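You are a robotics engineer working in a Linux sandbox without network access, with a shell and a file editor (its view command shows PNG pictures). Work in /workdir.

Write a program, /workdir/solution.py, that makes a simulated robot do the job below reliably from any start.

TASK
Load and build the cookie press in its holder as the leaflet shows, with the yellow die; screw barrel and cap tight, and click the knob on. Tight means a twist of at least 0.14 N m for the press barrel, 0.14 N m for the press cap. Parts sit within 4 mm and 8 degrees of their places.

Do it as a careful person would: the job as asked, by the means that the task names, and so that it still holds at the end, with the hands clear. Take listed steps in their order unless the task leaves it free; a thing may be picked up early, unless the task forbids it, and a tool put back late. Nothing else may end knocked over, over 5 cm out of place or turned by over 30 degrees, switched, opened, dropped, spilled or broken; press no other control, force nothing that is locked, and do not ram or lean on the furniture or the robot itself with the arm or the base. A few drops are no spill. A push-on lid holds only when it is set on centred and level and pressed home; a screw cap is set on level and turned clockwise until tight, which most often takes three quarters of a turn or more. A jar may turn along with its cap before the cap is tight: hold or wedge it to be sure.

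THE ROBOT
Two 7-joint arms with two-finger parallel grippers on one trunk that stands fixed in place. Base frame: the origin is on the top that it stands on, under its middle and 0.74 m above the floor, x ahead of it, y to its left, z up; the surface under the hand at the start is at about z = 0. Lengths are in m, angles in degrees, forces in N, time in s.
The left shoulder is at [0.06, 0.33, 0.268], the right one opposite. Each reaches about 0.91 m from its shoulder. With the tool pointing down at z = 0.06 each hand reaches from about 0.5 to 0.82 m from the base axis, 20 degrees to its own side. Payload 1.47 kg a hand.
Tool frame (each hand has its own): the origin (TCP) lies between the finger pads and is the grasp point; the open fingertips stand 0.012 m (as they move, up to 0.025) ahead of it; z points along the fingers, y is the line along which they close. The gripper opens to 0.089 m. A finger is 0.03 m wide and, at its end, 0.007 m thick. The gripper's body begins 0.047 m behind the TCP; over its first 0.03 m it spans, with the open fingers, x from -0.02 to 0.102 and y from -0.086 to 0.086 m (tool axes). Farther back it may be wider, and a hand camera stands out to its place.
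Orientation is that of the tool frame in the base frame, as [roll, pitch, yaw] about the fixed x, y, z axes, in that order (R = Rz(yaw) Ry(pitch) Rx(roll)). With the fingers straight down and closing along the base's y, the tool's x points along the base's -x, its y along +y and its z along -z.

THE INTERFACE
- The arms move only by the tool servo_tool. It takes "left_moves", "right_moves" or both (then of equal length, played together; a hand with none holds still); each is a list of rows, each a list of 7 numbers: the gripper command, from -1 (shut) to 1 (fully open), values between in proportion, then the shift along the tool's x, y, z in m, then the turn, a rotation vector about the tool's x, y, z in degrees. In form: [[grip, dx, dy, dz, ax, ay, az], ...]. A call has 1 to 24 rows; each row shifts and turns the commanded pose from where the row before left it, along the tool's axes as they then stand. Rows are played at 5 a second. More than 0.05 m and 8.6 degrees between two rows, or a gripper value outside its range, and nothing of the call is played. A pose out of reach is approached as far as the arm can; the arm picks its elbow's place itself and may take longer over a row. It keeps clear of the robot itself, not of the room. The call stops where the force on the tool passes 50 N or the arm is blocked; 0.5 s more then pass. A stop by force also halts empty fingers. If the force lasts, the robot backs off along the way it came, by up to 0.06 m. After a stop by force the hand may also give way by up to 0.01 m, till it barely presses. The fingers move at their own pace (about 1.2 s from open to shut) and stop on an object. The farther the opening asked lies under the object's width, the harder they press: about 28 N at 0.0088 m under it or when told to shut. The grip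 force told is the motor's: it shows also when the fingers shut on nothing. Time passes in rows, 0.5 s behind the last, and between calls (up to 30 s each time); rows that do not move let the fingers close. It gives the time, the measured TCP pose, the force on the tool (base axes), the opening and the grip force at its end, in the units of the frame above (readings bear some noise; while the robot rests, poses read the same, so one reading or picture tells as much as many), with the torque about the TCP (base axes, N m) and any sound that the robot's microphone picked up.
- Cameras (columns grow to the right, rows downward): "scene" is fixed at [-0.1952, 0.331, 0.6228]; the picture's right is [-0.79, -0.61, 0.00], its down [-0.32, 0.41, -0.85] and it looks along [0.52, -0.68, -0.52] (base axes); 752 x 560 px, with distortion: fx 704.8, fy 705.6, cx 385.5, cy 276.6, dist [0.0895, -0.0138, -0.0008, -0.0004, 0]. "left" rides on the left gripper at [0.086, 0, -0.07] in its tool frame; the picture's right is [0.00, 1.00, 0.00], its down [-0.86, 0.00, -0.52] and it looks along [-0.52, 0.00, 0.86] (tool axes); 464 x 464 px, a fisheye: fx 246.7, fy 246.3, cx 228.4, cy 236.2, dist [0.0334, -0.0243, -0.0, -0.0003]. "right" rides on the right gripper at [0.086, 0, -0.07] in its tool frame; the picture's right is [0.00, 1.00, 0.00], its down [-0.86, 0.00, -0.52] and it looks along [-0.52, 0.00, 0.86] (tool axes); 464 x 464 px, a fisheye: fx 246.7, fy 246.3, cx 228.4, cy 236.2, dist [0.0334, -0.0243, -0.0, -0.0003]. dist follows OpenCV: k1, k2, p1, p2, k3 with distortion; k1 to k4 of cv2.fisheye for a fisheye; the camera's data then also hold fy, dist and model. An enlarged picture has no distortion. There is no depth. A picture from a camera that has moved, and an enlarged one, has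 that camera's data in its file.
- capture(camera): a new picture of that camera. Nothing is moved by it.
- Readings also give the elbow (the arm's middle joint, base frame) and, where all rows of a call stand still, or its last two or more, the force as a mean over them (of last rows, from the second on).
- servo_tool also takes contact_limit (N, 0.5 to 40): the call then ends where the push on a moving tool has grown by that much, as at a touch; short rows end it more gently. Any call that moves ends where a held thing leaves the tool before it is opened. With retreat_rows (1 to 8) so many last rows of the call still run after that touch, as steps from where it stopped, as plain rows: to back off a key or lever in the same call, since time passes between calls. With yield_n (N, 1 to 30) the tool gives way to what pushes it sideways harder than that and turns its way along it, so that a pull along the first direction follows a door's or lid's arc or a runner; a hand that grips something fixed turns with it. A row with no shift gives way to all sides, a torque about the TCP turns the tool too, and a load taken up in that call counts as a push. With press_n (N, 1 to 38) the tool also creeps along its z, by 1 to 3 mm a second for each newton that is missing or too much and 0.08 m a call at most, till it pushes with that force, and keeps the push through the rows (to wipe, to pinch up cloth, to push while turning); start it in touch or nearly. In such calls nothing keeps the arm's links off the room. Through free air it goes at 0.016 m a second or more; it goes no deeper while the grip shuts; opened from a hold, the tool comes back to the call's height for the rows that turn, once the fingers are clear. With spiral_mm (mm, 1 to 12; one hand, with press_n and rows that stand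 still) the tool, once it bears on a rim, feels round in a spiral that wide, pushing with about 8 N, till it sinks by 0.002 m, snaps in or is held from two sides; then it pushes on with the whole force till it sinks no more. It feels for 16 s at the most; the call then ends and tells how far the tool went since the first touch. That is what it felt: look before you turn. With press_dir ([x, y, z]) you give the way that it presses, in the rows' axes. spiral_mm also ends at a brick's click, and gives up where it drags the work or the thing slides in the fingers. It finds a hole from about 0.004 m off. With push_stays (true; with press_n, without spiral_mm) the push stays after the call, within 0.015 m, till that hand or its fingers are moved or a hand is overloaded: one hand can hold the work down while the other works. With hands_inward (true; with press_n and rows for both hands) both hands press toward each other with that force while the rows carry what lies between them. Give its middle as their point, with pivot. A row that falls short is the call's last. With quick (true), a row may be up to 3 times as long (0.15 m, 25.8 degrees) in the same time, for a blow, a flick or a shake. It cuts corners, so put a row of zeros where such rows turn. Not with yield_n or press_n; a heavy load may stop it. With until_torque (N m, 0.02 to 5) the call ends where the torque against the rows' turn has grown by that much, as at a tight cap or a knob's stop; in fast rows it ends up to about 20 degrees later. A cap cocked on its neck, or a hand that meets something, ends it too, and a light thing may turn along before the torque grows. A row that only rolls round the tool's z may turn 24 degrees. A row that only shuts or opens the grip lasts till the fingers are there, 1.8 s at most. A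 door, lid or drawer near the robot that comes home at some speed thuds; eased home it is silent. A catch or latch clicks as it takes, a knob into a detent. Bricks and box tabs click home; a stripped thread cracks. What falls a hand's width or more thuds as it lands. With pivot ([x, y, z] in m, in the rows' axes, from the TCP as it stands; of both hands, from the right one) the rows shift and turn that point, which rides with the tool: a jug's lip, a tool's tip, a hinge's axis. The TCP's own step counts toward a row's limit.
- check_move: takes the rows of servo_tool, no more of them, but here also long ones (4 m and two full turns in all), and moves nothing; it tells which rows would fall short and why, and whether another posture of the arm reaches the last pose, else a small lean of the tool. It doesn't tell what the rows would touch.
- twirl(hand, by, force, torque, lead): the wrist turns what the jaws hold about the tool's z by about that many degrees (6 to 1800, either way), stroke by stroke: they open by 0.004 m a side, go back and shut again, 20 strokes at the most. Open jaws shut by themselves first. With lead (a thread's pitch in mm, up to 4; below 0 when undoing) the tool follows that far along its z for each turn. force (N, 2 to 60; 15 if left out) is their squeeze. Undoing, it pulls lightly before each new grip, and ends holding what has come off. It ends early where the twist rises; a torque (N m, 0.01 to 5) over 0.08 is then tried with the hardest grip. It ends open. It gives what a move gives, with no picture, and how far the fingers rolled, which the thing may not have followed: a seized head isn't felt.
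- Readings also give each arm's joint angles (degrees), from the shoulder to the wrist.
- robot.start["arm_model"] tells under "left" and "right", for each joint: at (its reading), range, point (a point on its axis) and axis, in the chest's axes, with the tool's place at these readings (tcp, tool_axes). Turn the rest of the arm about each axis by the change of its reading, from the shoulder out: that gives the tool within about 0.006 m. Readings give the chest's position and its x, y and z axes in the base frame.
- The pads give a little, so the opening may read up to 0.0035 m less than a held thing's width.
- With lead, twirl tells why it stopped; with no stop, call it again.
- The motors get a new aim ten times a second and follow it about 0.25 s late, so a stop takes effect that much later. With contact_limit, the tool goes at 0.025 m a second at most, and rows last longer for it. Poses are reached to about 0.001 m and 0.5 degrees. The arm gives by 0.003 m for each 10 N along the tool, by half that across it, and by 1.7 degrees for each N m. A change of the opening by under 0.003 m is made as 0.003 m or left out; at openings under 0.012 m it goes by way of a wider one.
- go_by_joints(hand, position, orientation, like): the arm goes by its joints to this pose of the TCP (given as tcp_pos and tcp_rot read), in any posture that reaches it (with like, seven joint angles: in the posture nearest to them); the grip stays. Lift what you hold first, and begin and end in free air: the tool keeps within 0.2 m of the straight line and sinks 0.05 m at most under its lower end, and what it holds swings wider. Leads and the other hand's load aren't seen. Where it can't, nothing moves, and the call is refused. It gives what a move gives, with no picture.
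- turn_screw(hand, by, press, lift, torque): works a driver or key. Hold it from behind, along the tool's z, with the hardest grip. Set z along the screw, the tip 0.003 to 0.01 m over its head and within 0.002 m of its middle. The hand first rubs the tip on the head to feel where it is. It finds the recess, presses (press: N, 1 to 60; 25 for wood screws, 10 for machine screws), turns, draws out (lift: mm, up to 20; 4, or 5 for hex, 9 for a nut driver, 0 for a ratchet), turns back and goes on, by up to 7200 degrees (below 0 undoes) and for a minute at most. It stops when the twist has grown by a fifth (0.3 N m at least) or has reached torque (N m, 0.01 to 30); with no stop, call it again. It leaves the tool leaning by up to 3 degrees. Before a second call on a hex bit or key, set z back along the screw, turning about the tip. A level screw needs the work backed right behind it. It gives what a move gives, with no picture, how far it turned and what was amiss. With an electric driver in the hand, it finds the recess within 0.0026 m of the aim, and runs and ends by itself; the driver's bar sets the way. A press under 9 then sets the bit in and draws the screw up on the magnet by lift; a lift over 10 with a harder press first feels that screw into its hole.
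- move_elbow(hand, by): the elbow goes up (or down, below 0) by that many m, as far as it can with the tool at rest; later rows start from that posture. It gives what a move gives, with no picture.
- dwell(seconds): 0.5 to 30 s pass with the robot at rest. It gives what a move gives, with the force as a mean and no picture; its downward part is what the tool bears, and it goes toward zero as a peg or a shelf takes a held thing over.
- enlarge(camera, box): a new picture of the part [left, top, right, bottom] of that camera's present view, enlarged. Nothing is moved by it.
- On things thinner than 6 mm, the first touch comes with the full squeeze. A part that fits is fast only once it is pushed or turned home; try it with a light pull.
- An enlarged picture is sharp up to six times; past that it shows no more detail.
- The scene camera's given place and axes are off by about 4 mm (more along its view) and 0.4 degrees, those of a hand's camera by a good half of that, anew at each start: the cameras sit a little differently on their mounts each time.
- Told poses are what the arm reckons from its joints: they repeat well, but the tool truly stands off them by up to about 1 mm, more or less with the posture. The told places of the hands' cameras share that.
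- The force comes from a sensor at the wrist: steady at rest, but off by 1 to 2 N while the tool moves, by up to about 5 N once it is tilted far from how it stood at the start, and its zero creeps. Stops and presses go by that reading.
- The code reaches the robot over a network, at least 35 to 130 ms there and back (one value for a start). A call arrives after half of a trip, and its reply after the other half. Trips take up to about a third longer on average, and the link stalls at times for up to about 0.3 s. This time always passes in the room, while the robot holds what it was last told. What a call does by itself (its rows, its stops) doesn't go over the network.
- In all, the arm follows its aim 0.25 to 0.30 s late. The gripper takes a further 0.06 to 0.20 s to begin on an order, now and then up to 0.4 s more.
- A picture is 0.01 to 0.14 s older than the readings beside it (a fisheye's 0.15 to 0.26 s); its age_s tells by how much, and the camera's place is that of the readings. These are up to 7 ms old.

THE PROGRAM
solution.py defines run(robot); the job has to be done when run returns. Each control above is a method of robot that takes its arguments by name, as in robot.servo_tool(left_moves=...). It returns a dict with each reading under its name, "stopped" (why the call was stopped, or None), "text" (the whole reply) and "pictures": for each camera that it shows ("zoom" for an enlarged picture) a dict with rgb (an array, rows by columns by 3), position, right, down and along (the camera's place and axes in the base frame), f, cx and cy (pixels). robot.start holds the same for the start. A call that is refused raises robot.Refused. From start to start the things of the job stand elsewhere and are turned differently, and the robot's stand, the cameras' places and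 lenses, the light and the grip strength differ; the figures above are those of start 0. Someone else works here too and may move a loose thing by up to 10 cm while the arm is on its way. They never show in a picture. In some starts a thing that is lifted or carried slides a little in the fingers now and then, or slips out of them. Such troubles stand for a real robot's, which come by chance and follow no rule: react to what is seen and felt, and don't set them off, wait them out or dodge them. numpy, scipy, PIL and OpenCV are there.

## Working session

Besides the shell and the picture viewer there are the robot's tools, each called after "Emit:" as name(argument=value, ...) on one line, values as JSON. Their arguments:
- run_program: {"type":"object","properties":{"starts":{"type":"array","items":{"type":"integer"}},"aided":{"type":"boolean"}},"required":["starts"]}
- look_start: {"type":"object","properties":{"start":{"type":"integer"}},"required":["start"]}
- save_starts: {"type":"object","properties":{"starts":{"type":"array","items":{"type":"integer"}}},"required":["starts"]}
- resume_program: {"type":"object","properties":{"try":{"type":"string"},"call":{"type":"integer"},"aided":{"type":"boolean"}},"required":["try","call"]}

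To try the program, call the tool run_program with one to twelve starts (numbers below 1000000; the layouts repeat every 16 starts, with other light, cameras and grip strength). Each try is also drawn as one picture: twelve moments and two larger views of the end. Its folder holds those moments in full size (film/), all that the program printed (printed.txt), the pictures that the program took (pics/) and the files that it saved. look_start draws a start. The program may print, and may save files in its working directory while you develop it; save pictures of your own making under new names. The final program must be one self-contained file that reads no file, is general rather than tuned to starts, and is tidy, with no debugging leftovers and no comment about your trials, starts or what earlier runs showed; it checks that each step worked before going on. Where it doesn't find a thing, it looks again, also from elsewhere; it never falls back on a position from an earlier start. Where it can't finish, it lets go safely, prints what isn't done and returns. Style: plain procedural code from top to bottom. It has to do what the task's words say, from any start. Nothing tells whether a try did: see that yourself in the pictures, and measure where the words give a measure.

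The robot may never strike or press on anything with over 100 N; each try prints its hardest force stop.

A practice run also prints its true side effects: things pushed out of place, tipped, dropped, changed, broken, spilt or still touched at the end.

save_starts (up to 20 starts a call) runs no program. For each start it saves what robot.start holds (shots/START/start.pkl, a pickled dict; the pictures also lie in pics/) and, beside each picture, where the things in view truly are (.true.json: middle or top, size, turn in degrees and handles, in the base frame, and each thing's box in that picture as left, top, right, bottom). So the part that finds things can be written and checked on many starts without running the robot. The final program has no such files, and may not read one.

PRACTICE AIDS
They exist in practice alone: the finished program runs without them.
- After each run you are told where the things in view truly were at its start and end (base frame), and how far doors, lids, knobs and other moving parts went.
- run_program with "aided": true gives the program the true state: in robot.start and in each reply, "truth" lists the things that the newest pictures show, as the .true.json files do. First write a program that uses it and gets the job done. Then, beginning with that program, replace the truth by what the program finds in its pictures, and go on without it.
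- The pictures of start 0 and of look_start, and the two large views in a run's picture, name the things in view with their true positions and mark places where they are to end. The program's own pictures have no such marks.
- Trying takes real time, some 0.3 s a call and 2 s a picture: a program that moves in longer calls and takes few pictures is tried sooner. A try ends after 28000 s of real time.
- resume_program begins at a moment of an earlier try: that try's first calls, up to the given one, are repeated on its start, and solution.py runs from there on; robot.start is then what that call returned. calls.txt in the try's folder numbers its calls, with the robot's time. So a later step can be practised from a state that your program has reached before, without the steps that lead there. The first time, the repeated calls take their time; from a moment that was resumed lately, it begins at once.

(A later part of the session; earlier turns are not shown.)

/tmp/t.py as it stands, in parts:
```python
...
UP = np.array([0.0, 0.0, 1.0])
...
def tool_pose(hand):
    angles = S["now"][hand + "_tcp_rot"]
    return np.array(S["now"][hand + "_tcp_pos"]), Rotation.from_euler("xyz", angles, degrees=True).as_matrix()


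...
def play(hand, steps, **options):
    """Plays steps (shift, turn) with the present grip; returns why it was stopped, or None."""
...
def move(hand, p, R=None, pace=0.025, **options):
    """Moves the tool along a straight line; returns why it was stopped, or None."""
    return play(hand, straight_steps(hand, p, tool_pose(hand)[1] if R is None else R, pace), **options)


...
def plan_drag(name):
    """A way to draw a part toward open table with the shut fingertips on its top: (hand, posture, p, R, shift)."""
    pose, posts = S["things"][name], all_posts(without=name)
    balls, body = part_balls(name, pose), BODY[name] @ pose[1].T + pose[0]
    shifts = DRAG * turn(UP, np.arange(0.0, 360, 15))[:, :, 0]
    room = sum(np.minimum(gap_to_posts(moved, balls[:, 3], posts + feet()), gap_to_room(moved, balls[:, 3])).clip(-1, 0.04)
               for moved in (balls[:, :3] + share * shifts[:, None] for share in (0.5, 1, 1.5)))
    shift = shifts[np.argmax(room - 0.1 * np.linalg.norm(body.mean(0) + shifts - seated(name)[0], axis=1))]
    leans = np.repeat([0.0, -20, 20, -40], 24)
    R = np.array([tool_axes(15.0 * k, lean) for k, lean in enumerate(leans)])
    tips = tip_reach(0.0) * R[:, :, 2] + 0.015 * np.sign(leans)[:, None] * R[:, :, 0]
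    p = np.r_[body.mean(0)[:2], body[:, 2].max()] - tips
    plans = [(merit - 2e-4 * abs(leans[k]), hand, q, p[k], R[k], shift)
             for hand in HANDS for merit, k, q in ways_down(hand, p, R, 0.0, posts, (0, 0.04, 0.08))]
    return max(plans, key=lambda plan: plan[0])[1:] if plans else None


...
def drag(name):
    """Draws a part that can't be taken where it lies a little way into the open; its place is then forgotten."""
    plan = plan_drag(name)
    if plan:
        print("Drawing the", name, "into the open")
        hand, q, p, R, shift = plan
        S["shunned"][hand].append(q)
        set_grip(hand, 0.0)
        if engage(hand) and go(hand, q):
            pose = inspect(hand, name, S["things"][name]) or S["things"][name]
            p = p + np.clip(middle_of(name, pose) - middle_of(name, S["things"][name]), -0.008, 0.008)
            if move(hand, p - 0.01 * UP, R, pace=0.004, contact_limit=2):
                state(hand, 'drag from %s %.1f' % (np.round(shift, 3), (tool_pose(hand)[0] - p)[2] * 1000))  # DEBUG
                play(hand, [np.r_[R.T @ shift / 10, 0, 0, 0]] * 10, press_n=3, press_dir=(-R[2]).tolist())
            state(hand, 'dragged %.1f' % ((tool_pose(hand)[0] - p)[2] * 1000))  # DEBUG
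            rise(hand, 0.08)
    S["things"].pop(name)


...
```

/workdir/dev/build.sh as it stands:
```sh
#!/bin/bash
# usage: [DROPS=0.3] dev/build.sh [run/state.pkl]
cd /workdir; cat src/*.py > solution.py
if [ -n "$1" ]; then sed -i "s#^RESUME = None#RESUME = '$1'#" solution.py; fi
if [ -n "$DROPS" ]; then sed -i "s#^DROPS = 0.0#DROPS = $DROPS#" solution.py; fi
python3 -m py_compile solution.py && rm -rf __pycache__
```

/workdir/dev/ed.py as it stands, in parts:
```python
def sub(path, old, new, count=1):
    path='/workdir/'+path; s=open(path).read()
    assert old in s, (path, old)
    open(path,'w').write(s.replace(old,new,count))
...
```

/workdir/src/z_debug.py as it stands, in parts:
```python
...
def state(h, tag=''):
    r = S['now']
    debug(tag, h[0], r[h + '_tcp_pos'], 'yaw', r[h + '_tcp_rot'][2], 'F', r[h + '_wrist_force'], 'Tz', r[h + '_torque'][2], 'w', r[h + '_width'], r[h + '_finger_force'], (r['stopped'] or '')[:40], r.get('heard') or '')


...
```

```bash
cd /workdir; cat src/i_build.py
```

```text
# ---------------------------------------------------------------- building the press

# For each part, three heights of its underside: the edge that it has to pass, how far down it is carried,
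# and below which it is surely past that edge.
WAY_IN = {"ring": (0.021, 0.012, 0.018), "die": (0.034, 0.0315, 0.0335), "barrel": (0.034, 0.031, 0.033),
          "cocoa": (0.113, 0.098, 0.105), "vanilla": (0.113, 0.098, 0.105), "piston": (0.113, 0.080, 0.102),
          "cap": (0.150, 0.112, 0.128), "knob": (0.168, 0.160, 0.162)}
# For each part, a circle (radius, height) on its top that shows from above once it is in place.
IN_VIEW = {"ring": (0.0245, 0.034), "die": (0.015, 0.024), "cocoa": (0.01, 0.052), "vanilla": (0.01, 0.080),
           "piston": (0.014, 0.0895), "cap": (0.02, 0.119), "knob": (0.012, 0.165)}
# For each rigid part, the opening at which the fingertips come down on its top, and that top's height.
TOP = {"ring": (0.044, 0.034), "die": (0.0, 0.024), "barrel": (0.038, 0.113), "cap": (0.03, 0.119),
       "knob": (0.0, 0.165)}
FEEL_ROUND = [np.zeros(3)] * 2 + list(0.0018 * turn(UP, np.arange(0.0, 360, 60))[:, :, 0])
SCREWED = ("barrel", "cap")
TIGHT = 0.3
TRIES = 8
LIFT = 0.018


def grip_height(name):
    """How far the TCP is above the underside of a part that is held for fitting."""
    return GRIP[name][3] + tip_reach(GRIP[name][0])


def clearing_height(name):
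    return max(WAY_IN[name][0] + 0.05, HOVER)


def free_stroke(hand, name, q):
    """How far the hand can turn clockwise at the height for screwing, from the posture on top."""
    p, R, _ = forward(hand, q)
    p[0, 2] = SEAT[name] + grip_height(name)
    q, balls = q[None], hand_balls(GRIP[name][0] + JAW_PLAY)
    for stroke in range(0, 201, 20):
        q, sound = inverse(hand, p, turn(UP, -float(stroke)) @ R, q)
        wrapped = stroke and abs(q[0, 6] - roll) > 90
        if wrapped or not sound[0] or clearance(hand, q, balls, loose_posts(), resting_arm(hand))[0] < 0:
            return stroke - 20
        roll = q[0, 6]
    return 200


def plan_station(hand, name):
    """The posture above the press from which a part goes in, with plain table behind it for the camera."""
    p, axes = seated(name, hand)
    R = np.array([tool_axes(yaw) for yaw in grasp_yaws(name, (p, axes))])
    low, top = WAY_IN[name][1], clearing_height(name)
    p[2] = low + grip_height(name)
    plans = []
    for swivels in ([S["swivel"][hand]], SWIVELS):
        for merit, k, q in ways_down(hand, p, R, GRIP[name][0] + JAW_PLAY, loose_posts(name), (0, top - low), swivels):
            eye = p + (top - low) * UP + R[k] @ S["lens"][hand]["eye"]
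            middle = middle_of(name, (np.r_[p[:2], top], axes))
            behind = (eye + (middle - eye) * eye[2] / (eye[2] - middle[2]))[None, None]
            plain = min(gap_to_posts(behind, np.zeros(1), all_posts(name) + feet())[0], gap_to_room(behind, np.zeros(1))[0])
            stroke = free_stroke(hand, name, q) if name in SCREWED else 200
            if stroke >= 60:
                plans.append((merit + 0.15 * min(plain, 0.08) + 5e-5 * stroke, q, R[k], stroke))
        if plans:
            return max(plans, key=lambda plan: plan[0])[1:]
    return None


def underside(hand):
    pose = held_pose(hand)
    return min(pose[0][2], turned_over(S["held"][0], pose)[0][2])


def draw_out(hand, margin):
    """Lifts the held part gently till it is this far above the edge that it went in by."""
    height = WAY_IN[S["held"][0]][0] + margin - underside(hand)
    if height > 0.001:
        rise(hand, height, pace=0.0015)


def lower_at(hand, aside, R, height):
    """Lowers the held part, this far aside of the press's axis, till it touches or its underside is at a height."""
    p = np.r_[S["holder"][hand][:2], 0] + aside - R @ S["held"][1][0]
    align(hand, p + underside(hand) * UP, R)
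    move(hand, p + height * UP, R, pace=0.002, contact_limit=3)
    state(hand, 'lowered %s to %.1f' % (S["held"][0], underside(hand) * 1000))  # DEBUG
    return still_holds(hand)


def measure_slide(hand, R):
    """Sets the held part on the edge of its opening, to feel how far it has slid down in the jaws."""
    name, (origin, axes) = S["held"]
    draw_out(hand, 0.02)
    if lower_at(hand, 0.007 * R[:, 1], R, WAY_IN[name][0] - 0.002):
        slide = underside(hand) - WAY_IN[name][0]
        if slide > 0.002:
            S["held"] = name, (origin - slide * R[2], axes)


def lower_in(hand, R):
    """Lowers the held part into the press; where it catches on an edge, it is tried a little aside."""
    name, hold = S["held"]
    edge, low, past = WAY_IN[name]
    lowest = low - {"cocoa": 0.0, "vanilla": 0.0, "barrel": 0.004}.get(name, 0.005)
    move(hand, np.r_[S["holder"][hand][:2], edge + 0.025] - R @ hold[0], R)
    for k, aside in enumerate(FEEL_ROUND):
        if k == 1 and name in ("ring", "barrel", "knob"):
            measure_slide(hand, R)
        if not still_holds(hand):
            return False
        draw_out(hand, 0.004)
        if lower_at(hand, aside, R, lowest) and underside(hand) < past:
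            return True
    return False


def twist(hand):
    return S["now"][hand + "_torque"][2]


def screw(hand, name, R, stroke):
    """Screws the held part down stroke by stroke; tells whether it ends tight."""
    width, axis = GRIP[name][0] + 0.01, seated(name, hand)[0][:2]
    for _ in range(1500 // stroke + 2):
        set_grip(hand, width)
        back = (heading(R[:, 0]) - heading(tool_pose(hand)[1][:, 0]) + 90) % 360 - 90
        play(hand, [[0, 0, 0, 0, 0, -back / 10]] * 10 if back > 8 else [])
        align(hand, np.r_[axis, tool_pose(hand)[0][2]], R)
        zero = twist(hand)
        set_grip(hand, 0.0)
        stopped = play(hand, [[0, 0, 0, 0, 0, 10]] * (stroke // 10 - 2), press_n=4, until_torque=0.14)
        state(hand, 'stroke %.1f' % (underside(hand) * 1000))  # DEBUG
        for _ in range(10 if stopped or twist(hand) - zero > 0.12 else 0):
            if twist(hand) - zero > TIGHT:
                break
            play(hand, [[0, 0, 0, 0, 0, 2]])
            state(hand, '  step')  # DEBUG
        if twist(hand) - zero > 0.8 * TIGHT:
            return True
    return False


def feel_top(hand, name):
    """Feels with the fingertips how far a part's top stands above its right height."""
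    width, height = TOP[name]
    p = np.r_[S["holder"][hand][:2], height + tip_reach(width)]
    set_grip(hand, width)
    move(hand, p + 0.025 * UP)
    move(hand, p - 0.006 * UP, pace=0.0015, contact_limit=3)
    excess = tool_pose(hand)[0][2] - p[2]
    state(hand, 'felt %s %.1f' % (name, excess * 1000))  # DEBUG
    move(hand, p + 0.05 * UP)
    return excess


def is_in_place(hand, name):
    """Looks down into the press for the part's colour where its top should be."""
    centre = seated(name, hand)[0] * [1, 1, 0]
    R = np.array([tool_axes(yaw) for yaw in np.arange(0.0, 360, 20)])
    set_grip(hand, FULL_OPENING)
    if not visit(hand, centre + (clearing_height(name) + 0.03) * UP - R @ S["lens"][hand]["eye"] * [1, 1, 0], R):
        return False
    view = mark_colours(close_view(hand, centre + IN_VIEW[name][1] * UP, 0.045))
    pixels = project(view, centre + solid([IN_VIEW[name]]))[None]
    share = sample(view["grey" if name == "piston" else COLOUR[name]], pixels).mean()
    debug('in place', name, '%.2f' % share)  # DEBUG
    draw(view, name, seated(name, hand), 'place')  # DEBUG
    return share > 0.6


def plan_slanted(name, pose):
    """A way to take a lying part with a leaning hand and stand it straight into the press, in a list."""
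    low, tried = WAY_IN[name][1], set()
    for plan in plan_moving_grasps(name, pose, True):
        hand, lean = plan["hand"], lean_of(pose[1] @ plan["hold"][1].T)
        if (hand, round(lean)) not in tried:
            tried.add((hand, round(lean)))
            R = np.array([tool_axes(yaw, lean + plan["tilt"]) for yaw in np.arange(0.0, 360, 15)])
            p = np.r_[S["holder"][hand][:2], low] - R @ plan["hold"][0]
            ways = ways_down(hand, p, R, plan["width"], all_posts(name), (0, 0.04, clearing_height(name) - low))
            if ways:
                _, k, q = max(ways, key=lambda way: way[0] - 4e-5 * np.abs(way[2] - plan["q"]).sum())
                return [dict(plan, lean=lean, station=(q, R[k], 0))]
    return []


def fitting_plans(name, pose):
    """The ways to take a part in this pose and bring it into the press, best first."""
    if name == "barrel" and abs(pose[1][2, 2]) < 0.9:
        return plan_slanted(name, pose)
    stations = {hand: plan_station(hand, name) for hand in HANDS}
    plans = plan_fitting_grasps(name, pose, [hand for hand in HANDS if stations[hand]])
    return [dict(plan, lean=0.0, station=stations[plan["hand"]]) for plan in plans]


def put_back(hand, lean=0.0):
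    """Sets down again a part that couldn't be fitted."""
    if still_holds(hand):
        draw_out(hand, 0.015)
        rise(hand, max(0.0, clearing_height(S["held"][0]) - underside(hand)))
        if not set_down(hand, lean):
            set_down(hand, lean_of(tool_pose(hand)[1]))


def put_in(name):
    """Fetches a part and lowers it into the press; returns the hand that is round it, its axes and its stroke, or None."""
    if not make_ready(name, lambda pose: fitting_plans(name, pose)):
        return None
    plan = fitting_plans(name, S["things"][name])[0]
    hand, (q, R, stroke) = plan["hand"], plan["station"]
    if not pick(name, plan):
        return None
    if go(hand, q) and still_holds(hand):
        check_hold(hand)  # DEBUG
        if lower_in(hand, R):
            if name == "barrel" and underside(hand) < WAY_IN[name][1] - 0.0025:
                print("The barrel's thread doesn't take; turning it end for end")
                S["held"] = name, turned_over(name, S["held"][1])
            elif plan["tilt"]:
                let_go(hand, plan["width"])
                return seek_in_press(name)
            else:
                return hand, R, stroke
    put_back(hand, plan["lean"])
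    return None


def reach_round(hand, name, excess):
    """Brings the open jaws round a part that stands this much too high in the press; tells whether they got there."""
    R = tool_pose(hand)[1]
    origin, axes = seated(name, hand)
    p = origin + (excess + grip_height(name)) * UP
    set_grip(hand, GRIP[name][0] + JAW_PLAY)
    if move(hand, p, R, pace=0.004, contact_limit=4):
        rise(hand, 0.05)
        return False
    S["held"] = name, (-grip_height(name) * R[2], R.T @ axes)
    return True


def seek_in_press(name):
    """Goes to a part that stands loose in the press, or may have fallen into it; returns what put_in does."""
    hand = S["active"] if plan_station(S["active"], name) else OTHER[S["active"]]
    station = plan_station(hand, name)
    S["built"].append(name)
    above = station and engage(hand) and go(hand, station[0])
    S["built"].pop()
    if above and name in SCREWED:
        excess = feel_top(hand, name)
        above = -0.004 < excess < 0.012 and reach_round(hand, name, excess)
    return (hand, *station[1:]) if above else None


def take_out(hand, name, excess):
    """Lifts a part that doesn't seat out of the press again. A barrel that sank in loose is upside down."""
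    print("The", name, "doesn't seat; taking it out again")
    if reach_round(hand, name, excess):
        set_grip(hand, 0.0)
        if name == "barrel" and excess < 0.003:
            S["held"] = name, turned_over(name, S["held"][1])
        put_back(hand)


def fit(name):
    """One try at fitting a part; tells whether it is then felt and seen to be in its place."""
    station = put_in(name) if locate(name) else seek_in_press(name)
    if station is None:
        return False
    hand, R, stroke = station
    fast = name not in SCREWED or screw(hand, name, R, stroke)
    let_go(hand, GRIP[name][0] + JAW_PLAY, clearing_height(name) + grip_height(name) - tool_pose(hand)[0][2])
    S["built"].append(name)
    excess = feel_top(hand, name) if name in TOP else 0.0
    if fast and abs(excess) < 0.003 and (name == "barrel" or is_in_place(hand, name)):
        return True
    S["built"].pop()
    if not fast or (name == "ring" and 0.003 < excess < 0.015):
        take_out(hand, name, excess)
    return False


# ---------------------------------------------------------------- the knob

# The knob needs a harder push than the dough under the piston can bear. So one hand lifts the rod,
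# the other, the helper, holds it from the side, and the first then presses the knob on.
ROD_TOP = 0.150
HELPER_HEIGHT = 0.139
HELPER_STANDOFF = 0.07


def rod_pinch(hand):
    """The TCP's place for pinching the top of the rod."""
    return np.r_[S["holder"][hand][:2], ROD_TOP - 0.009 + tip_reach(0.01)]


def away_from_rod(balls):
    """An arm's balls without those of the fingers at the rod, which the other hand has to come close to."""
    return balls[np.linalg.norm(balls[:, :3] - np.r_[S["holder"]["right"][:2], ROD_TOP], axis=1) > 0.06]


def plan_handover(hand):
    """Poses in which this hand holds the rod from above and the other one from the side, best first."""
    helper, plans = OTHER[hand], []
    R = np.array([tool_axes(yaw, -89.0) for yaw in np.arange(0.0, 360, 15)])
    p = np.r_[S["holder"][helper][:2], HELPER_HEIGHT] - 0.01 * R[:, :, 2]
    index, q = postures(helper, p, R)
    start, sound = inverse(helper, (p - HELPER_STANDOFF * R[:, :, 2])[index], R[index], q)
    for k, holding, standing in zip(index[sound], q[sound], start[sound]):
        S["helper"] = away_from_rod(robot_balls(helper, holding, 0.03))
        axes = tool_axes(heading(R[k, :, 2]))
        for merit, _, above in ways_down(hand, rod_pinch(hand) + LIFT * UP, axes[None], 0.03, loose_posts("knob"), (0, 0.06))[:1]:
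            builder = away_from_rod(robot_balls(hand, inverse(hand, rod_pinch(hand) + LIFT * UP, axes[None], above[None])[0][0], 0.01))
            room = clearance(helper, [holding, standing], hand_balls(0.03), loose_posts(), builder).min()
            if room > 0:
                plans.append({"merit": merit + min(room, 0.012) - 4e-5 * abs(holding[2]), "hand": hand, "q": above, "R": axes,
                              "helper": berth(helper, holding, 0.03), "standing": standing, "grip": (p[k], R[k])})
    S["helper"] = None
    return sorted(plans, key=lambda plan: -plan["merit"])


def knob_grasps(plan, pose):
    """The ways to take the knob while the helper holds the rod."""
    helper, S["helper"] = S["helper"], plan["helper"]
    plans = plan_fitting_grasps("knob", pose, [plan["hand"]])
    S["helper"] = helper
    return plans


def hand_rod_over(plan):
    """Lifts the piston off the dough and leaves its rod in the helper's jaws, with the top end free."""
    hand, helper = plan["hand"], OTHER[plan["hand"]]
    if not engage(hand):
        return False
    set_grip(hand, 0.03)
    set_grip(helper, 0.03)
    S["helper"] = plan["helper"]
    if not (go(hand, plan["q"]) and go(helper, plan["standing"])):
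        return False
    align(hand, rod_pinch(hand) + 0.03 * UP, plan["R"])
    if move(hand, rod_pinch(hand), plan["R"], pace=0.002, contact_limit=3):
        return False
    set_grip(hand, 0.0)
    state(hand, 'rod pinched')  # DEBUG
    if not holds(hand, "piston") or move(hand, rod_pinch(hand) + LIFT * UP, plan["R"], pace=0.003, contact_limit=5):
        return False
    state(hand, 'rod lifted')  # DEBUG
    p, R = plan["grip"]
    align(helper, p - 0.05 * R[:, 2], R)
    snap(helper, np.r_[S["holder"][helper][:2], 0.145])  # DEBUG
    if move(helper, p, R, pace=0.004, contact_limit=4):
        state(helper, 'helper stopped')  # DEBUG
        return False
    align(helper, p, R)
    state(helper, 'helper in')  # DEBUG
    set_grip(helper, 0.0)
    state(helper, 'helper shut')  # DEBUG
    if not holds(helper, "piston"):
        return False
    set_grip(hand, 0.03)
    rise(hand, 0.06)
    state(helper, 'helper alone')  # DEBUG
    snap(hand, np.r_[S["holder"][hand][:2], 0.16])  # DEBUG
    return holds(helper, "piston")


def set_knob_on(plan):
    """Fetches the knob and sets it loosely on the held rod."""
    hand = plan["hand"]
    for _ in range(3):
        grasps = knob_grasps(plan, S["things"]["knob"]) if "knob" in S["things"] else []
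        if not grasps:
            break
        if pick("knob", grasps[0]) and go(hand, plan["q"]) and still_holds(hand) and lower_in(hand, plan["R"]):
            let_go(hand, GRIP["knob"][0] + JAW_PLAY, 0.04)
            return True
        put_back(hand)
    return False


def click_knob(hand):
    """Presses on the knob's top with the shut fingers till it clicks."""
    top = np.r_[S["holder"][hand][:2], TOP["knob"][1] + LIFT + tip_reach(0.0)]
    set_grip(hand, 0.0)
    move(hand, top + 0.012 * UP)
    if not move(hand, top - 0.008 * UP, pace=0.0015, contact_limit=3):
        return False
    state(hand, 'knob top %.1f' % ((tool_pose(hand)[0] - top)[2] * 1000))  # DEBUG
    for force in (14, 18, 22, 26, 30):
        play(hand, np.zeros((8, 6)), press_n=force)
        state(hand, 'press %.1f' % ((tool_pose(hand)[0] - top)[2] * 1000))  # DEBUG
        state(OTHER[hand], '   helper')  # DEBUG
        if "snap" in str(S["now"].get("heard")):
            return True
    return False


def withdraw_helper(plan):
    """Opens the helper's jaws and draws them back from the rod; tells whether they are clear of it."""
    helper = OTHER[plan["hand"]]
    p, R = plan["grip"]
    set_grip(helper, 0.03)
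    for _ in range(4):
        if np.linalg.norm(tool_pose(helper)[0] - p) > HELPER_STANDOFF - 0.01:
            return True
        move(helper, p - HELPER_STANDOFF * R[:, 2], R, pace=0.005, contact_limit=8)
    return False


def fit_knob():
    """One try at clicking the knob on; tells whether it is then felt and seen to be in its place."""
    plans = sorted(plan_handover("right")[:6] + plan_handover("left")[:6], key=lambda plan: -plan["merit"])
    if not (plans and make_ready("knob", lambda pose: any(knob_grasps(plan, pose) for plan in plans))):
        return False
    plan = next(plan for plan in plans if knob_grasps(plan, S["things"]["knob"]))
    hand = plan["hand"]
    debug('handover', hand, np.round(plan["q"]), np.round(plan["standing"]), plan["merit"])  # DEBUG
    clicked = hand_rod_over(plan) and set_knob_on(plan) and click_knob(hand)
    if clicked:
        rise(hand, 0.015, pace=0.003)
        if reach_round(hand, "knob", LIFT + 0.002):
            set_grip(hand, 0.0)
    free = withdraw_helper(plan)
    if free and clicked and still_holds(hand):
        move(hand, tool_pose(hand)[0] - (LIFT + 0.008) * UP, pace=0.0015, contact_limit=2)
        state(hand, 'knob down %.1f' % (underside(hand) * 1000))  # DEBUG
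    if clicked or not S["held"]:
        let_go(hand, GRIP["knob"][0] + JAW_PLAY, 0.06)
    if not free:
        raise RuntimeError("the helping hand can't get clear of the rod")
    S["helper"] = None
    engage(hand)
    put_back(hand)
    S["built"].append("knob")
    if not (clicked and is_in_place(hand, "knob")):
        S["built"].pop()
    return "knob" in S["built"]


# ---------------------------------------------------------------- the job

def run(robot):
    S.clear()
    S.update(robot=robot, now=robot.start, grip=dict.fromkeys(HANDS, 1.0), random=np.random.default_rng(0),
             offset=dict.fromkeys(HANDS, np.zeros(6)), swivel={}, active="right", helper=None, held=None,
             table={}, holder={}, things={}, clutter=[], foreign=[], built=[], leaflets=[], shunned={hand: [] for hand in HANDS})
    S["arm"] = {hand: learn_arm(hand) for hand in HANDS}
    S["lens"] = {hand: learn_lens(hand) for hand in HANDS}
    # Until the walls have been seen, they are taken to be close; no route goes nearer to them than its start.
    balls = robot_balls("right", posture("right"))
    S["walls"] = [np.array([[0, 1, 0, max((balls[:, 1] - balls[:, 3]).min() - 0.02, -0.47)]]), np.array([[-1, 0, 0, -0.52]])]
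    try:
        if any(survey(stray) for stray in (0.0, 0.05, 0.08)):
            for name in GRIP:
                S.update(shunned={hand: [] for hand in HANDS}, failed=[], looks=0)
                if not any(fit_knob() if name == "knob" else fit(name) for _ in range(TRIES)):
                    break
        put_back(S["active"])
        for hand in (S["active"], OTHER[S["active"]]):
            park(hand)
    except (robot.Refused, RuntimeError) as trouble:
        print("Had to stop:", trouble)
    if S["held"]:
        move(S["active"], tool_pose(S["active"])[0] - underside(S["active"]) * UP, pace=0.005, contact_limit=2)
        let_go(S["active"], GRIP[S["held"][0]][0] + JAW_PLAY)
    missing = [name for name in GRIP if name not in S["built"]]
    print("Not fitted: " + ", ".join(missing) if missing else "The press is built.")
```

```bash
cd /workdir; cat src/z_debug.py; cat dev/x2.py; cat dev/t4.py; cat dev/show.sh
```

```text
import pickle
RESUME = None
DROPS = 0.0
import time as _time
_dice = np.random.default_rng(int(_time.time() * 1000) % 100000)
np.set_printoptions(precision=4, suppress=True, linewidth=200)
NAMES = {'cocoa': 'cocoa dough', 'vanilla': 'vanilla dough'}


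_print = print


def debug(*a):
    with open('log.txt', 'a') as f:
        _print('[%d]' % S.get('calls', 0), *a, file=f)


def print(*a):
    debug('PRINT', *a)
    _print(*a)


def state(h, tag=''):
    r = S['now']
    debug(tag, h[0], r[h + '_tcp_pos'], 'yaw', r[h + '_tcp_rot'][2], 'F', r[h + '_wrist_force'], 'Tz', r[h + '_torque'][2], 'w', r[h + '_width'], r[h + '_finger_force'], (r['stopped'] or '')[:40], r.get('heard') or '')


def true_of(name, near):
    things = [t for t in S.get('truth') or [] if t['name'] == NAMES.get(name, 'press ' + name)]
    return min(things, key=lambda t: np.linalg.norm(np.array(t['centre']) - near)) if things else None


def draw(view, name, pose, tag):
    im = view['rgb'][:, :, ::-1].copy()
    im[view['clear'] == 0] = im[view['clear'] == 0] * 0.8 + np.array([0, 40, 0])
    _, px, _ = outline(view, [b @ pose[1].T + pose[0] for b in pieces(name)])
    for u in px[::2]:
        cv2.circle(im, tuple(np.round(u * 8).astype(int)), 8, (0, 255, 0), -1, cv2.LINE_AA, 3)
    cv2.imwrite('d%03d_%s_%s.jpg' % (S.get('calls', 0), tag, name), im)
    t = true_of(name, middle_of(name, pose))
    if t:
        extra = ''
        if tag == 'hold':
            extra = 'true slide %s' % np.round(tool_pose(view['hand'])[1].T @ (t['centre'] - middle_of(name, held_pose(view['hand']))) * 1000, 1)
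        debug('   truth', tag, name, 'error', np.round((middle_of(name, pose) - t['centre']) * 1000, 1), 'tilt', t['tilt'], 'yaw', t['yaw'], extra)
    pickle.dump({'view': {k: v for k, v in view.items() if k in ('eye', 'axes', 'f', 'fy', 'cx', 'cy', 'model', 'dist', 'hand')}, 'clear': view['clear'] > 0.5, 'name': name, 'pose': pose, 'truth': t,
                 'tool': tool_pose(view['hand']), 'opening': opening(view['hand']), 'held': S['held'], 'table': S['table'], 'rgb': view['rgb']}, open('d%03d_%s_%s.pkl' % (S.get('calls', 0), tag, name), 'wb'))


def check_hold(hand):
    if S.get('truth'):
        draw(look_closely(hand, S['held'][0], held_pose(hand), 0.015), S['held'][0], held_pose(hand), 'hold')


def snap(hand, point):
    view = close_view(hand, point, 0.04)
    if view is not None:
        draw(view, 'cap', seated('cap', hand), 'snap')


_call, _fit, _fit_knob, _survey, _learn_arm, _learn_lens = call, fit, fit_knob, survey, learn_arm, learn_lens


def call(control, **arguments):
    S['calls'] = S.get('calls', 0) + 1
    if DROPS and S.get('held') and control in ('servo_tool', 'go_by_joints'):
        if S.get('fuse') is None:
            S['fuse'] = int(_dice.integers(1, 11)) if _dice.random() < DROPS and S.get('dropped', 0) < 6 else 999
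        S['fuse'] -= 1
        hand = S['active']
        if S['fuse'] == -1 and underside(hand) > 0.03 and not (S['held'][0] in SCREWED and abs(underside(hand) - SEAT[S['held'][0]]) < 0.012):
            S['dropped'] = S.get('dropped', 0) + 1
            debug('INJECTED DROP', S['held'][0], np.round(middle_of(S['held'][0], held_pose(hand)) * 1000))
            g = min(1.0, 2 * (opening(hand) + 0.012) / FULL_OPENING - 1)
            a = _dice.normal(size=2) * 0.008
            S['robot'].servo_tool(**{hand + '_moves': [[g, a[0], a[1], 0, 0, 0, 0]] * 3 + [[S['grip'][hand], -a[0], -a[1], 0, 0, 0, 0]] * 3 + [[S['grip'][hand], 0, 0, 0, 0, 0, 0]]})
            S['calls'] += 1
    elif not S.get('held'):
        S['fuse'] = None
    reply = _call(control, **arguments)
    if reply.get('truth'):
        S['truth'] = reply['truth']
    if reply.get('heard') and 'snap' not in str(reply.get('heard')):
        debug('HEARD', reply['heard'])
    if reply.get('stopped') and 'as much as was asked' not in reply['stopped']:
        debug('STOPPED', control, reply['stopped'][:200])
    return reply


def checkpoint(name):
    keep = {k: v for k, v in S.items() if k not in ('robot', 'ranked')}
    keep['now'] = {k: v for k, v in S['now'].items() if k != 'pictures'}
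    pickle.dump(keep, open('s%03d_%s.pkl' % (S['calls'], name), 'wb'))
    debug('====', name, S["now"]["time_s"])


def fit(name):
    if name in S['built']:
        return True
    checkpoint(name)
    return _fit(name)


def fit_knob():
    checkpoint('knob')
    return _fit_knob()


def saved():
    return pickle.load(open('/workdir/runs/' + RESUME, 'rb'))


def learn_arm(hand):
    if RESUME:
        S['now'] = saved()['now']
    return saved()['arm'][hand] if RESUME else _learn_arm(hand)


def learn_lens(hand):
    return saved()['lens'][hand] if RESUME else _learn_lens(hand)


def survey(stray):
    if RESUME:
        S.update(saved())
        return True
    return _survey(stray)

def fit(name):
    if name != "ring":
        S["built"].append(name)
        return True
    for part, hand, shift in (("cap", "left", (0.0, -0.03, 0)), ("die", "left", (0, -0.03, 0)), ("cocoa", "right", (0.03, 0, 0))):
      for k, (lean, force) in enumerate(((0, 3), (0, 6), (25, 3), (25, 6))):
        sh = np.array(shift) * (-1) ** k
        pose = S["things"][part]
        body = BODY[part] @ pose[1].T + pose[0]
        R = np.array([tool_axes(heading(sh) + a, lean) for a in (0., 180.)])
        tips = tip_reach(0.0) * R[:, :, 2] + 0.015 * np.sign(lean) * R[:, :, 0]
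        p = np.r_[body.mean(0)[:2], body[:, 2].max()] - tips
        ways = ways_down(hand, p, R, 0.0, all_posts(part))
        if not ways:
            _print(part, lean, 'no way'); continue
        _, i, q = ways[0]
        set_grip(hand, 0.0); engage(hand); go(hand, q)
        new = inspect(hand, part, pose) or pose
        p, R = p[i] + middle_of(part, new) - middle_of(part, pose), R[i]
        align(hand, p + 0.03 * UP, R)
        t = move(hand, p - 0.01 * UP, R, pace=0.004, contact_limit=2)
        z0 = (tool_pose(hand)[0] - p)[2]
        play(hand, [np.zeros(6)] * 4 + [np.r_[R.T @ sh / 15, 0, 0, 0]] * 15, press_n=force, press_dir=(-R[2]).tolist())
        F, z1 = S["now"][hand + "_wrist_force"], (tool_pose(hand)[0] - p)[2]
        rise(hand, HOVER)
        end = inspect(hand, part, (new[0] + sh / 2, new[1]))
        _print(part, lean, force, 'cam', i, bool(t), 'z %.1f %.1f' % (z0 * 1000, z1 * 1000), F, 'moved', None if end is None else (np.round((end[0] - new[0]) * 1000), end[1][2, 2]), sh)
        S["things"][part] = end or new
    S["built"].append(name)
    return True

def fit_knob():
    return True
def press_posts(_f=press_posts):
    b, S["built"] = S["built"], []
    r = _f(); S["built"] = b
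    return r
exec(open('/workdir/dev/truth.py').read())
def setup(n):
    views=survey_fake(n); S.update(foreign=[],shunned={h:[] for h in HANDS}); find_room(views); views=[keep_to_worktop(v) for v in views]
    P=find_things(list(BODY),views); h=P.pop('holder')
    S.update(things=P,built=[],clutter=[],helper=None,active='right',random=np.random.default_rng(0),headroom=0.095)
    S['holder']={k:np.r_[h[0][:2],heading(h[1][:,0])] for k in HANDS}
    S['clutter']=find_clutter(views); return views
if __name__=='__main__':
  ims=[]
  for n in SURV:
    views=setup(n); s='%d clutter %d: '%(n,len(S['clutter']))
    im=np.zeros(GRID.shape[:2]+(3,),np.uint8); im[S['worktop']]=(120,80,40); im[...,1]=np.nan_to_num(votes(views,'table'))*120
    for col,ps in (((255,255,255),all_posts()),((0,0,255),S['clutter'])):
        for x,y,r,h in ps: cv2.circle(im,(int((y+.75)/CELL),int((x+.08)/CELL)),int(r/CELL),col,1)
    for sp in free_spots('barrel'): cv2.circle(im,(int((sp[1]+.75)/CELL),int((sp[0]+.08)/CELL)),2,(0,255,255),-1)
    ims.append(im[::-1,::-1])
    t0=time.time()
    for name in GRIP:
        pl=plan_fitting_grasps(name,S['things'][name],HANDS)
        if pl: s+=' %s %s%.0f'%(name,pl[0]['hand'][0],pl[0]['merit']*1000)
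        else:
            a=plan_staging(name,lambda p:bool(plan_fitting_grasps(name,p,HANDS)))
            if a is None: s+=' %s NONE'%name
            else: s+=' %s[%s%.0f l%.0f>%.0f w%.0f]'%(name.upper(),a['hand'][0],a['merit']*1000,lean_of(S['things'][name][1]@a['hold'][1].T),a['lean'],a['width']*1000)
        S['things'].pop(name); S['built'].append(name)
    print(s,'%.1fs'%(time.time()-t0),flush=True)
  tile(ims[:9],3,'v/a.png')
#!/bin/bash
# usage: dev/show.sh run [from to]
grep -v "  leg \|inspect .* score\|  step \| station \|holder fit\|in place\|truth place\|torque grew" /workdir/runs/$1/log.txt | awk -v a=${2:-0} -v b=${3:-99999} '{n=substr($1,2)+0; if(n>=a && n<=b) print}' | sed 's/stopped in row \([0-9]*\) ([a-z]* hand): the *f*o*r*c*e*/STOP\1/' | cut -c1-${W:-140}
```

```bash
cd /workdir; python3 - <<'EOF'
exec(open('/workdir/dev/ed.py').read())
sub('src/h_hold.py','''            if move(hand, p - 0.01 * UP, R, pace=0.004, contact_limit=2):
                state(hand, 'drag from %s %.1f' % (np.round(shift, 3), (tool_pose(hand)[0] - p)[2] * 1000))  # DEBUG
                play(hand, [np.r_[R.T @ shift / 10, 0, 0, 0]] * 10, press_n=3, press_dir=(-R[2]).tolist())
''','''            steps = [np.zeros(6)] * 4 + [np.r_[R.T @ shift / 20, 0, 0, 0]] * 20
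            if move(hand, p - 0.01 * UP, R, pace=0.004, contact_limit=2):
                play(hand, steps, press_n=4, press_dir=(-R[2]).tolist())
            elif name == "ring":
                play(hand, steps, contact_limit=5)
''')
sub('src/h_hold.py','''"""Draws a part that can't be taken where it lies a little way into the open; its place is then forgotten."""''','''"""Draws a part that can't be taken where it lies a little way into the open, with the shut fingertips on
    its top or in the ring's bore. Its place is then forgotten."""''')
sub('src/g_plan.py','leans = np.repeat([0.0, -20, 20, -40], 24)','leans = np.repeat([0.0, 20, -20, -40], 24)')
sub('src/g_plan.py','plans = [(merit - 2e-4 * abs(leans[k]), hand','plans = [(merit - 2e-4 * abs(leans[k] - 5), hand')
EOF
cat src/[a-i]_*.py dev/t4.py > /tmp/t.py; time python3 /tmp/t.py
```

```text
16 clutter 23:  RING[r12 l30>30 w70] die r13 BARREL[r12 l38>-52 w61] cocoa l10 vanilla r13 piston r13 cap r13 KNOB[r17 l30>30 w48] 2.1s
17 clutter 19:  ring r12 die r13 BARREL[r23 l-0>0 w61] COCOA[r16 l22>22 w50] vanilla l10 PISTON[r17 l22>22 w26] cap r13 knob r14 3.0s
18 clutter 22:  RING[r16 l22>22 w70] die r13 BARREL[r14 l-45>45 w61] cocoa r13 vanilla r13 PISTON[r12 l30>30 w26] cap r9 knob r13 2.3s
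19 clutter 20:  ring r13 die r13 BARREL[r23 l-0>0 w61] COCOA[r17 l22>22 w50] vanilla r13 piston r13 cap r13 KNOB[r18 l22>22 w48] 3.1s
20 clutter 18:  ring l12 die r13 BARREL[r18 l-0>0 w61] cocoa r13 vanilla r13 piston r13 CAP[r8 l38>38 w70] knob r14 2.3s
21 clutter 19:  ring r12 DIE[r9 l30>30 w57] BARREL[r13 l-45>45 w61] cocoa r13 vanilla r13 piston r13 cap r13 knob r14 1.6s
22 clutter 21:  ring r14 die r14 BARREL[r22 l-0>0 w61] cocoa l7 VANILLA[r14 l30>30 w50] piston r12 cap r13 knob r14 3.1s
23 clutter 24:  RING[r16 l22>22 w70] die l1 BARREL[r6 l-0>0 w52] cocoa r14 vanilla r13 piston r13 cap r12 KNOB[r19 l22>22 w48] 2.5s
24 clutter 19:  ring r11 die r13 BARREL[r14 l-45>45 w61] cocoa r13 vanilla r13 piston l9 cap r3 KNOB[r17 l15>15 w48] 1.9s
25 clutter 18:  ring r14 die r13 barrel r14 cocoa r13 vanilla r12 piston r13 cap r13 knob r13 1.0s
26 clutter 20:  ring r8 die l4 BARREL[r2 l-38>52 w61] cocoa l5 vanilla r12 piston r12 cap r7 knob l10 1.7s
27 clutter 18:  ring l10 die r13 BARREL[r23 l-0>0 w61] cocoa r13 VANILLA[r17 l22>22 w50] piston r13 cap r13 KNOB[r19 l22>22 w48] 3.9s
30 clutter 21:  ring l10 die r12 BARREL[r8 l-0>0 w52] cocoa r12 VANILLA[r15 l22>22 w50] piston r14 cap r12 knob l7 2.2s
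31 clutter 19:  RING[r15 l22>22 w70] die r14 BARREL[r1 l30>-60 w61] cocoa r13 VANILLA[r17 l22>22 w50] piston r13 cap r13 KNOB[r-10 l-68>-68 w38] 3.2s
real	1m22.999s
user	1m21.925s
sys	0m2.907s
```

```bash
cd /workdir; dev/build.sh; tail -3 solution.py
```

```text
        S.update(saved())
        return True
    return _survey(stray)
```

Emit:
run_program(starts=[15,31], aided=true)

```text
start 15: the program ran to its end; ended at 792 s after 559 calls; force stops 0; side effects: none; picture: runs/041_start15/film.png
truly, at the start (base frame, m): press ring middle [0.182, -0.285, 0.011], turned 58.0 degrees; press die middle [0.389, -0.084, 0.004], turned -33.0 degrees; cocoa dough middle [0.288, -0.298, 0.014], turned -39.0 degrees; vanilla dough middle [0.215, -0.364, 0.014], turned -155.0 degrees; press piston middle [0.298, -0.409, 0.035], turned -51.0 degrees; press barrel middle [0.471, 0.009, 0.022], turned 93.0 degrees; press cap middle [0.195, -0.079, 0.008], turned -157.0 degrees; press die middle [0.343, 0.01, 0.004], turned -90.0 degrees; leaflet middle [0.583, -0.268, 0.133], turned -92.0 degrees; round mould cup middle [0.408, 0.145, 0.015], turned -90.0 degrees; hexagon mould cup middle [0.328, 0.145, 0.015], turned -106.0 degrees; press die middle [0.258, 0.01, 0.004], turned -90.0 degrees; mould button middle [0.438, 0.23, 0.008], turned -90.0 degrees; square mould cup middle [0.248, 0.153, 0.015], turned -98.0 degrees; mould button middle [0.243, 0.212, 0.008], turned -90.0 degrees; leaflet middle [0.622, 0.34, 0.133], turned -90.0 degrees
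truly, at the end (base frame, m): press ring middle [0.328, -0.19, 0.023], turned 89.0 degrees; press die middle [0.328, -0.189, 0.02], turned -3.0 degrees; cocoa dough middle [0.328, -0.19, 0.038], turned 159.0 degrees; vanilla dough middle [0.329, -0.19, 0.066], turned -180.0 degrees; press piston middle [0.329, -0.19, 0.115], turned -6.0 degrees; press barrel middle [0.328, -0.19, 0.069], turned 43.0 degrees; press cap middle [0.328, -0.19, 0.111], turned 160.0 degrees; press knob middle [0.329, -0.19, 0.152], turned 16.0 degrees; leaflet middle [0.622, 0.34, 0.133], turned -90.0 degrees; mould button middle [0.438, 0.23, 0.008], turned -90.0 degrees; mould spring middle [0.243, 0.33, 0.01], turned -90.0 degrees; mould button middle [0.243, 0.27, 0.008], turned -90.0 degrees; round mould cup middle [0.408, 0.145, 0.015], turned -90.0 degrees; hexagon mould cup middle [0.328, 0.145, 0.015], turned -106.0 degrees; mould button middle [0.243, 0.212, 0.008], turned -90.0 degrees; square stamp middle [0.408, 0.527, 0.032], turned -81.0 degrees
The barrel's thread doesn't take; turning it end for end
The press is built.

start 31: the program ran to its end; ended at 815 s after 557 calls; force stops 0; side effects: none; picture: runs/041_start31/film.png
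truly, at the start (base frame, m): press ring middle [0.182, -0.285, 0.011], turned 58.0 degrees; press die middle [0.389, -0.085, 0.004], turned -33.0 degrees; cocoa dough middle [0.288, -0.298, 0.014], turned -39.0 degrees; vanilla dough middle [0.215, -0.364, 0.014], turned -155.0 degrees; press piston middle [0.298, -0.409, 0.035], turned -51.0 degrees; press barrel middle [0.471, 0.009, 0.022], turned 93.0 degrees; press cap middle [0.195, -0.079, 0.008], turned -157.0 degrees; press knob middle [0.118, -0.424, 0.012], turned 62.0 degrees; press die middle [0.343, 0.01, 0.004], turned -90.0 degrees; press die middle [0.258, 0.01, 0.004], turned -90.0 degrees; round mould cup middle [0.408, 0.145, 0.015], turned -90.0 degrees; hexagon mould cup middle [0.328, 0.145, 0.015], turned -106.0 degrees; square mould cup middle [0.248, 0.153, 0.015], turned -98.0 degrees; leaflet middle [0.583, -0.268, 0.133], turned -92.0 degrees; mould button middle [0.438, 0.23, 0.008], turned -90.0 degrees; mould button middle [0.243, 0.212, 0.008], turned -90.0 degrees
truly, at the end (base frame, m): press ring middle [0.328, -0.19, 0.023], turned 89.0 degrees; press die middle [0.328, -0.189, 0.02], turned -2.0 degrees; cocoa dough middle [0.329, -0.191, 0.038], turned 82.0 degrees; vanilla dough middle [0.327, -0.191, 0.066], turned -176.0 degrees; press piston middle [0.328, -0.189, 0.115], turned 10.0 degrees; press barrel middle [0.328, -0.19, 0.068], turned -53.0 degrees; press cap middle [0.328, -0.19, 0.11], turned 157.0 degrees; press knob middle [0.328, -0.189, 0.152], turned -88.0 degrees; leaflet middle [0.622, 0.34, 0.133], turned -90.0 degrees; mould button middle [0.438, 0.23, 0.008], turned -90.0 degrees; mould spring middle [0.243, 0.33, 0.01], turned -90.0 degrees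; mould button middle [0.243, 0.27, 0.008], turned -90.0 degrees; round mould cup middle [0.408, 0.145, 0.015], turned -90.0 degrees; hexagon mould cup middle [0.328, 0.145, 0.015], turned -106.0 degrees; mould button middle [0.243, 0.212, 0.008], turned -90.0 degrees; square stamp middle [0.408, 0.527, 0.032], turned -81.0 degrees
The barrel's thread doesn't take; turning it end for end
The press is built.
```

```bash
cd /workdir; grep -n "==== knob" runs/041_start31/log.txt; W=170 dev/show.sh 041_start31 445 600 | uniq -f1; ls runs/041_start31 | head -50; cat runs/041_start31/printed.txt
```

```text
123:[445] ==== knob 652.2
[445] ==== knob 652.2
[445] pick knob right lean -68 [ 69.   6. -85. 151. -12.  93. 167.]
[452]    truth inspect knob error [-0.4  0.9  0. ] tilt 0 yaw 62.0 
[463] gripped r [0.1351, -0.4228, 0.0263] yaw 179.8 F [-0.5, 0.1, -0.4] Tz 0.03 w 0.0318 28.3  
[471]    truth hold knob error [-0.7  0.1 -0.7] tilt 0 yaw 82.0 true slide [ 0.4 -0.4 -0.8]
[473] set down -0.6 r [0.2265, -0.1241, 0.0259] yaw -159.8 F [0.0, -0.1, 0.7] Tz 0.03 w 0.0318 27.6 STOP16 
[475] handover right [  1. -38.  22. 145.  14.  71. 134.] [  32.   37.   -4.  113.   90.   92. -150.] 0.022673135114033828
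[489] rod pinched r [0.3267, -0.1904, 0.166] yaw -120.1 F [-0.2, 0.1, 0.4] Tz 0.0 w 0.0101 27.7  
[490] rod lifted r [0.3268, -0.1899, 0.1842] yaw -120.1 F [-0.2, -0.2, -0.3] Tz 0.0 w 0.0101 27.7  
[495]    truth snap cap error [-0.2 -0.6  1. ] tilt 0 yaw 157.0 
[500] helper in l [0.3324, -0.1824, 0.1385] yaw -140.8 F [0.6, -0.2, 0.2] Tz -0.05 w 0.0301 0.1  
[501] helper shut l [0.3326, -0.1815, 0.1385] yaw -143.7 F [-0.5, 1.1, 0.6] Tz -0.17 w 0.0095 28.0  
[503] helper alone l [0.333, -0.1817, 0.1384] yaw -140.0 F [1.0, -0.5, 0.1] Tz -0.13 w 0.0095 28.1  
[504]    truth snap cap error [-1.2 -0.1  1. ] tilt 0 yaw 157.0 
[504] pick knob right lean -0 [ 35. -41.  20. 166.  16.  54. -10.]
[508]    truth inspect knob error [-1.   0.5 -0. ] tilt 0 yaw 82.0 
[519] gripped r [0.2108, -0.1301, 0.0297] yaw 49.8 F [-0.6, 0.0, 0.1] Tz 0.0 w 0.0315 27.7  
[531] lowered knob to 158.7 r [0.3271, -0.1901, 0.1883] yaw -119.8 F [0.3, 0.0, 0.6] Tz -0.01 w 0.0315 27.9 STOP20 
[536] knob top -2.3 r [0.3272, -0.1892, 0.205] yaw -119.9 F [-0.6, 0.7, 1.3] Tz 0.0 w 0.0 22.6 STOP13 
[537] press -4.5 r [0.328, -0.1892, 0.2028] yaw -119.9 F [-2.6, -0.9, 13.7] Tz 0.0 w 0.0 22.4  
[537]    helper l [0.3333, -0.1811, 0.1336] yaw -130.4 F [2.5, 0.1, -1.9] Tz -0.13 w 0.0095 27.9  
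[538] press -5.5 r [0.3281, -0.1891, 0.2018] yaw -119.9 F [-4.9, -0.2, 18.1] Tz -0.01 w 0.0 22.1  snap
[538]    helper l [0.3336, -0.181, 0.1336] yaw -120.1 F [3.4, 0.3, -2.7] Tz -0.12 w 0.0095 27.9  snap
[545] knob down 146.4 r [0.3274, -0.1898, 0.176] yaw -119.9 F [-0.5, 0.1, 1.2] Tz 0.0 w 0.0315 27.8 STOP13 
[557] PRINT The press is built.
calls.txt
d053_inspect_ring.jpg
d053_inspect_ring.pkl
d068_hold_ring.jpg
d068_hold_ring.pkl
d080_inspect_ring.jpg
d080_inspect_ring.pkl
d097_hold_ring.jpg
d097_hold_ring.pkl
d112_place_ring.jpg
d112_place_ring.pkl
d115_inspect_die.jpg
d115_inspect_die.pkl
d130_hold_die.jpg
d130_hold_die.pkl
d145_place_die.jpg
d145_place_die.pkl
d148_inspect_barrel.jpg
d148_inspect_barrel.pkl
d163_hold_barrel.jpg
d163_hold_barrel.pkl
d174_hold_barrel.jpg
d174_hold_barrel.pkl
d183_inspect_barrel.jpg
d183_inspect_barrel.pkl
d200_hold_barrel.jpg
d200_hold_barrel.pkl
d264_inspect_cocoa.jpg
d264_inspect_cocoa.pkl
d279_hold_cocoa.jpg
d279_hold_cocoa.pkl
d286_place_cocoa.jpg
d286_place_cocoa.pkl
d290_inspect_vanilla.jpg
d290_inspect_vanilla.pkl
d306_hold_vanilla.jpg
d306_hold_vanilla.pkl
d313_inspect_vanilla.jpg
d313_inspect_vanilla.pkl
d328_hold_vanilla.jpg
d328_hold_vanilla.pkl
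d339_place_vanilla.jpg
d339_place_vanilla.pkl
d347_inspect_piston.jpg
d347_inspect_piston.pkl
d364_hold_piston.jpg
d364_hold_piston.pkl
d376_place_piston.jpg
d376_place_piston.pkl
d380_inspect_cap.jpg
The barrel's thread doesn't take; turning it end for end
The press is built.
```

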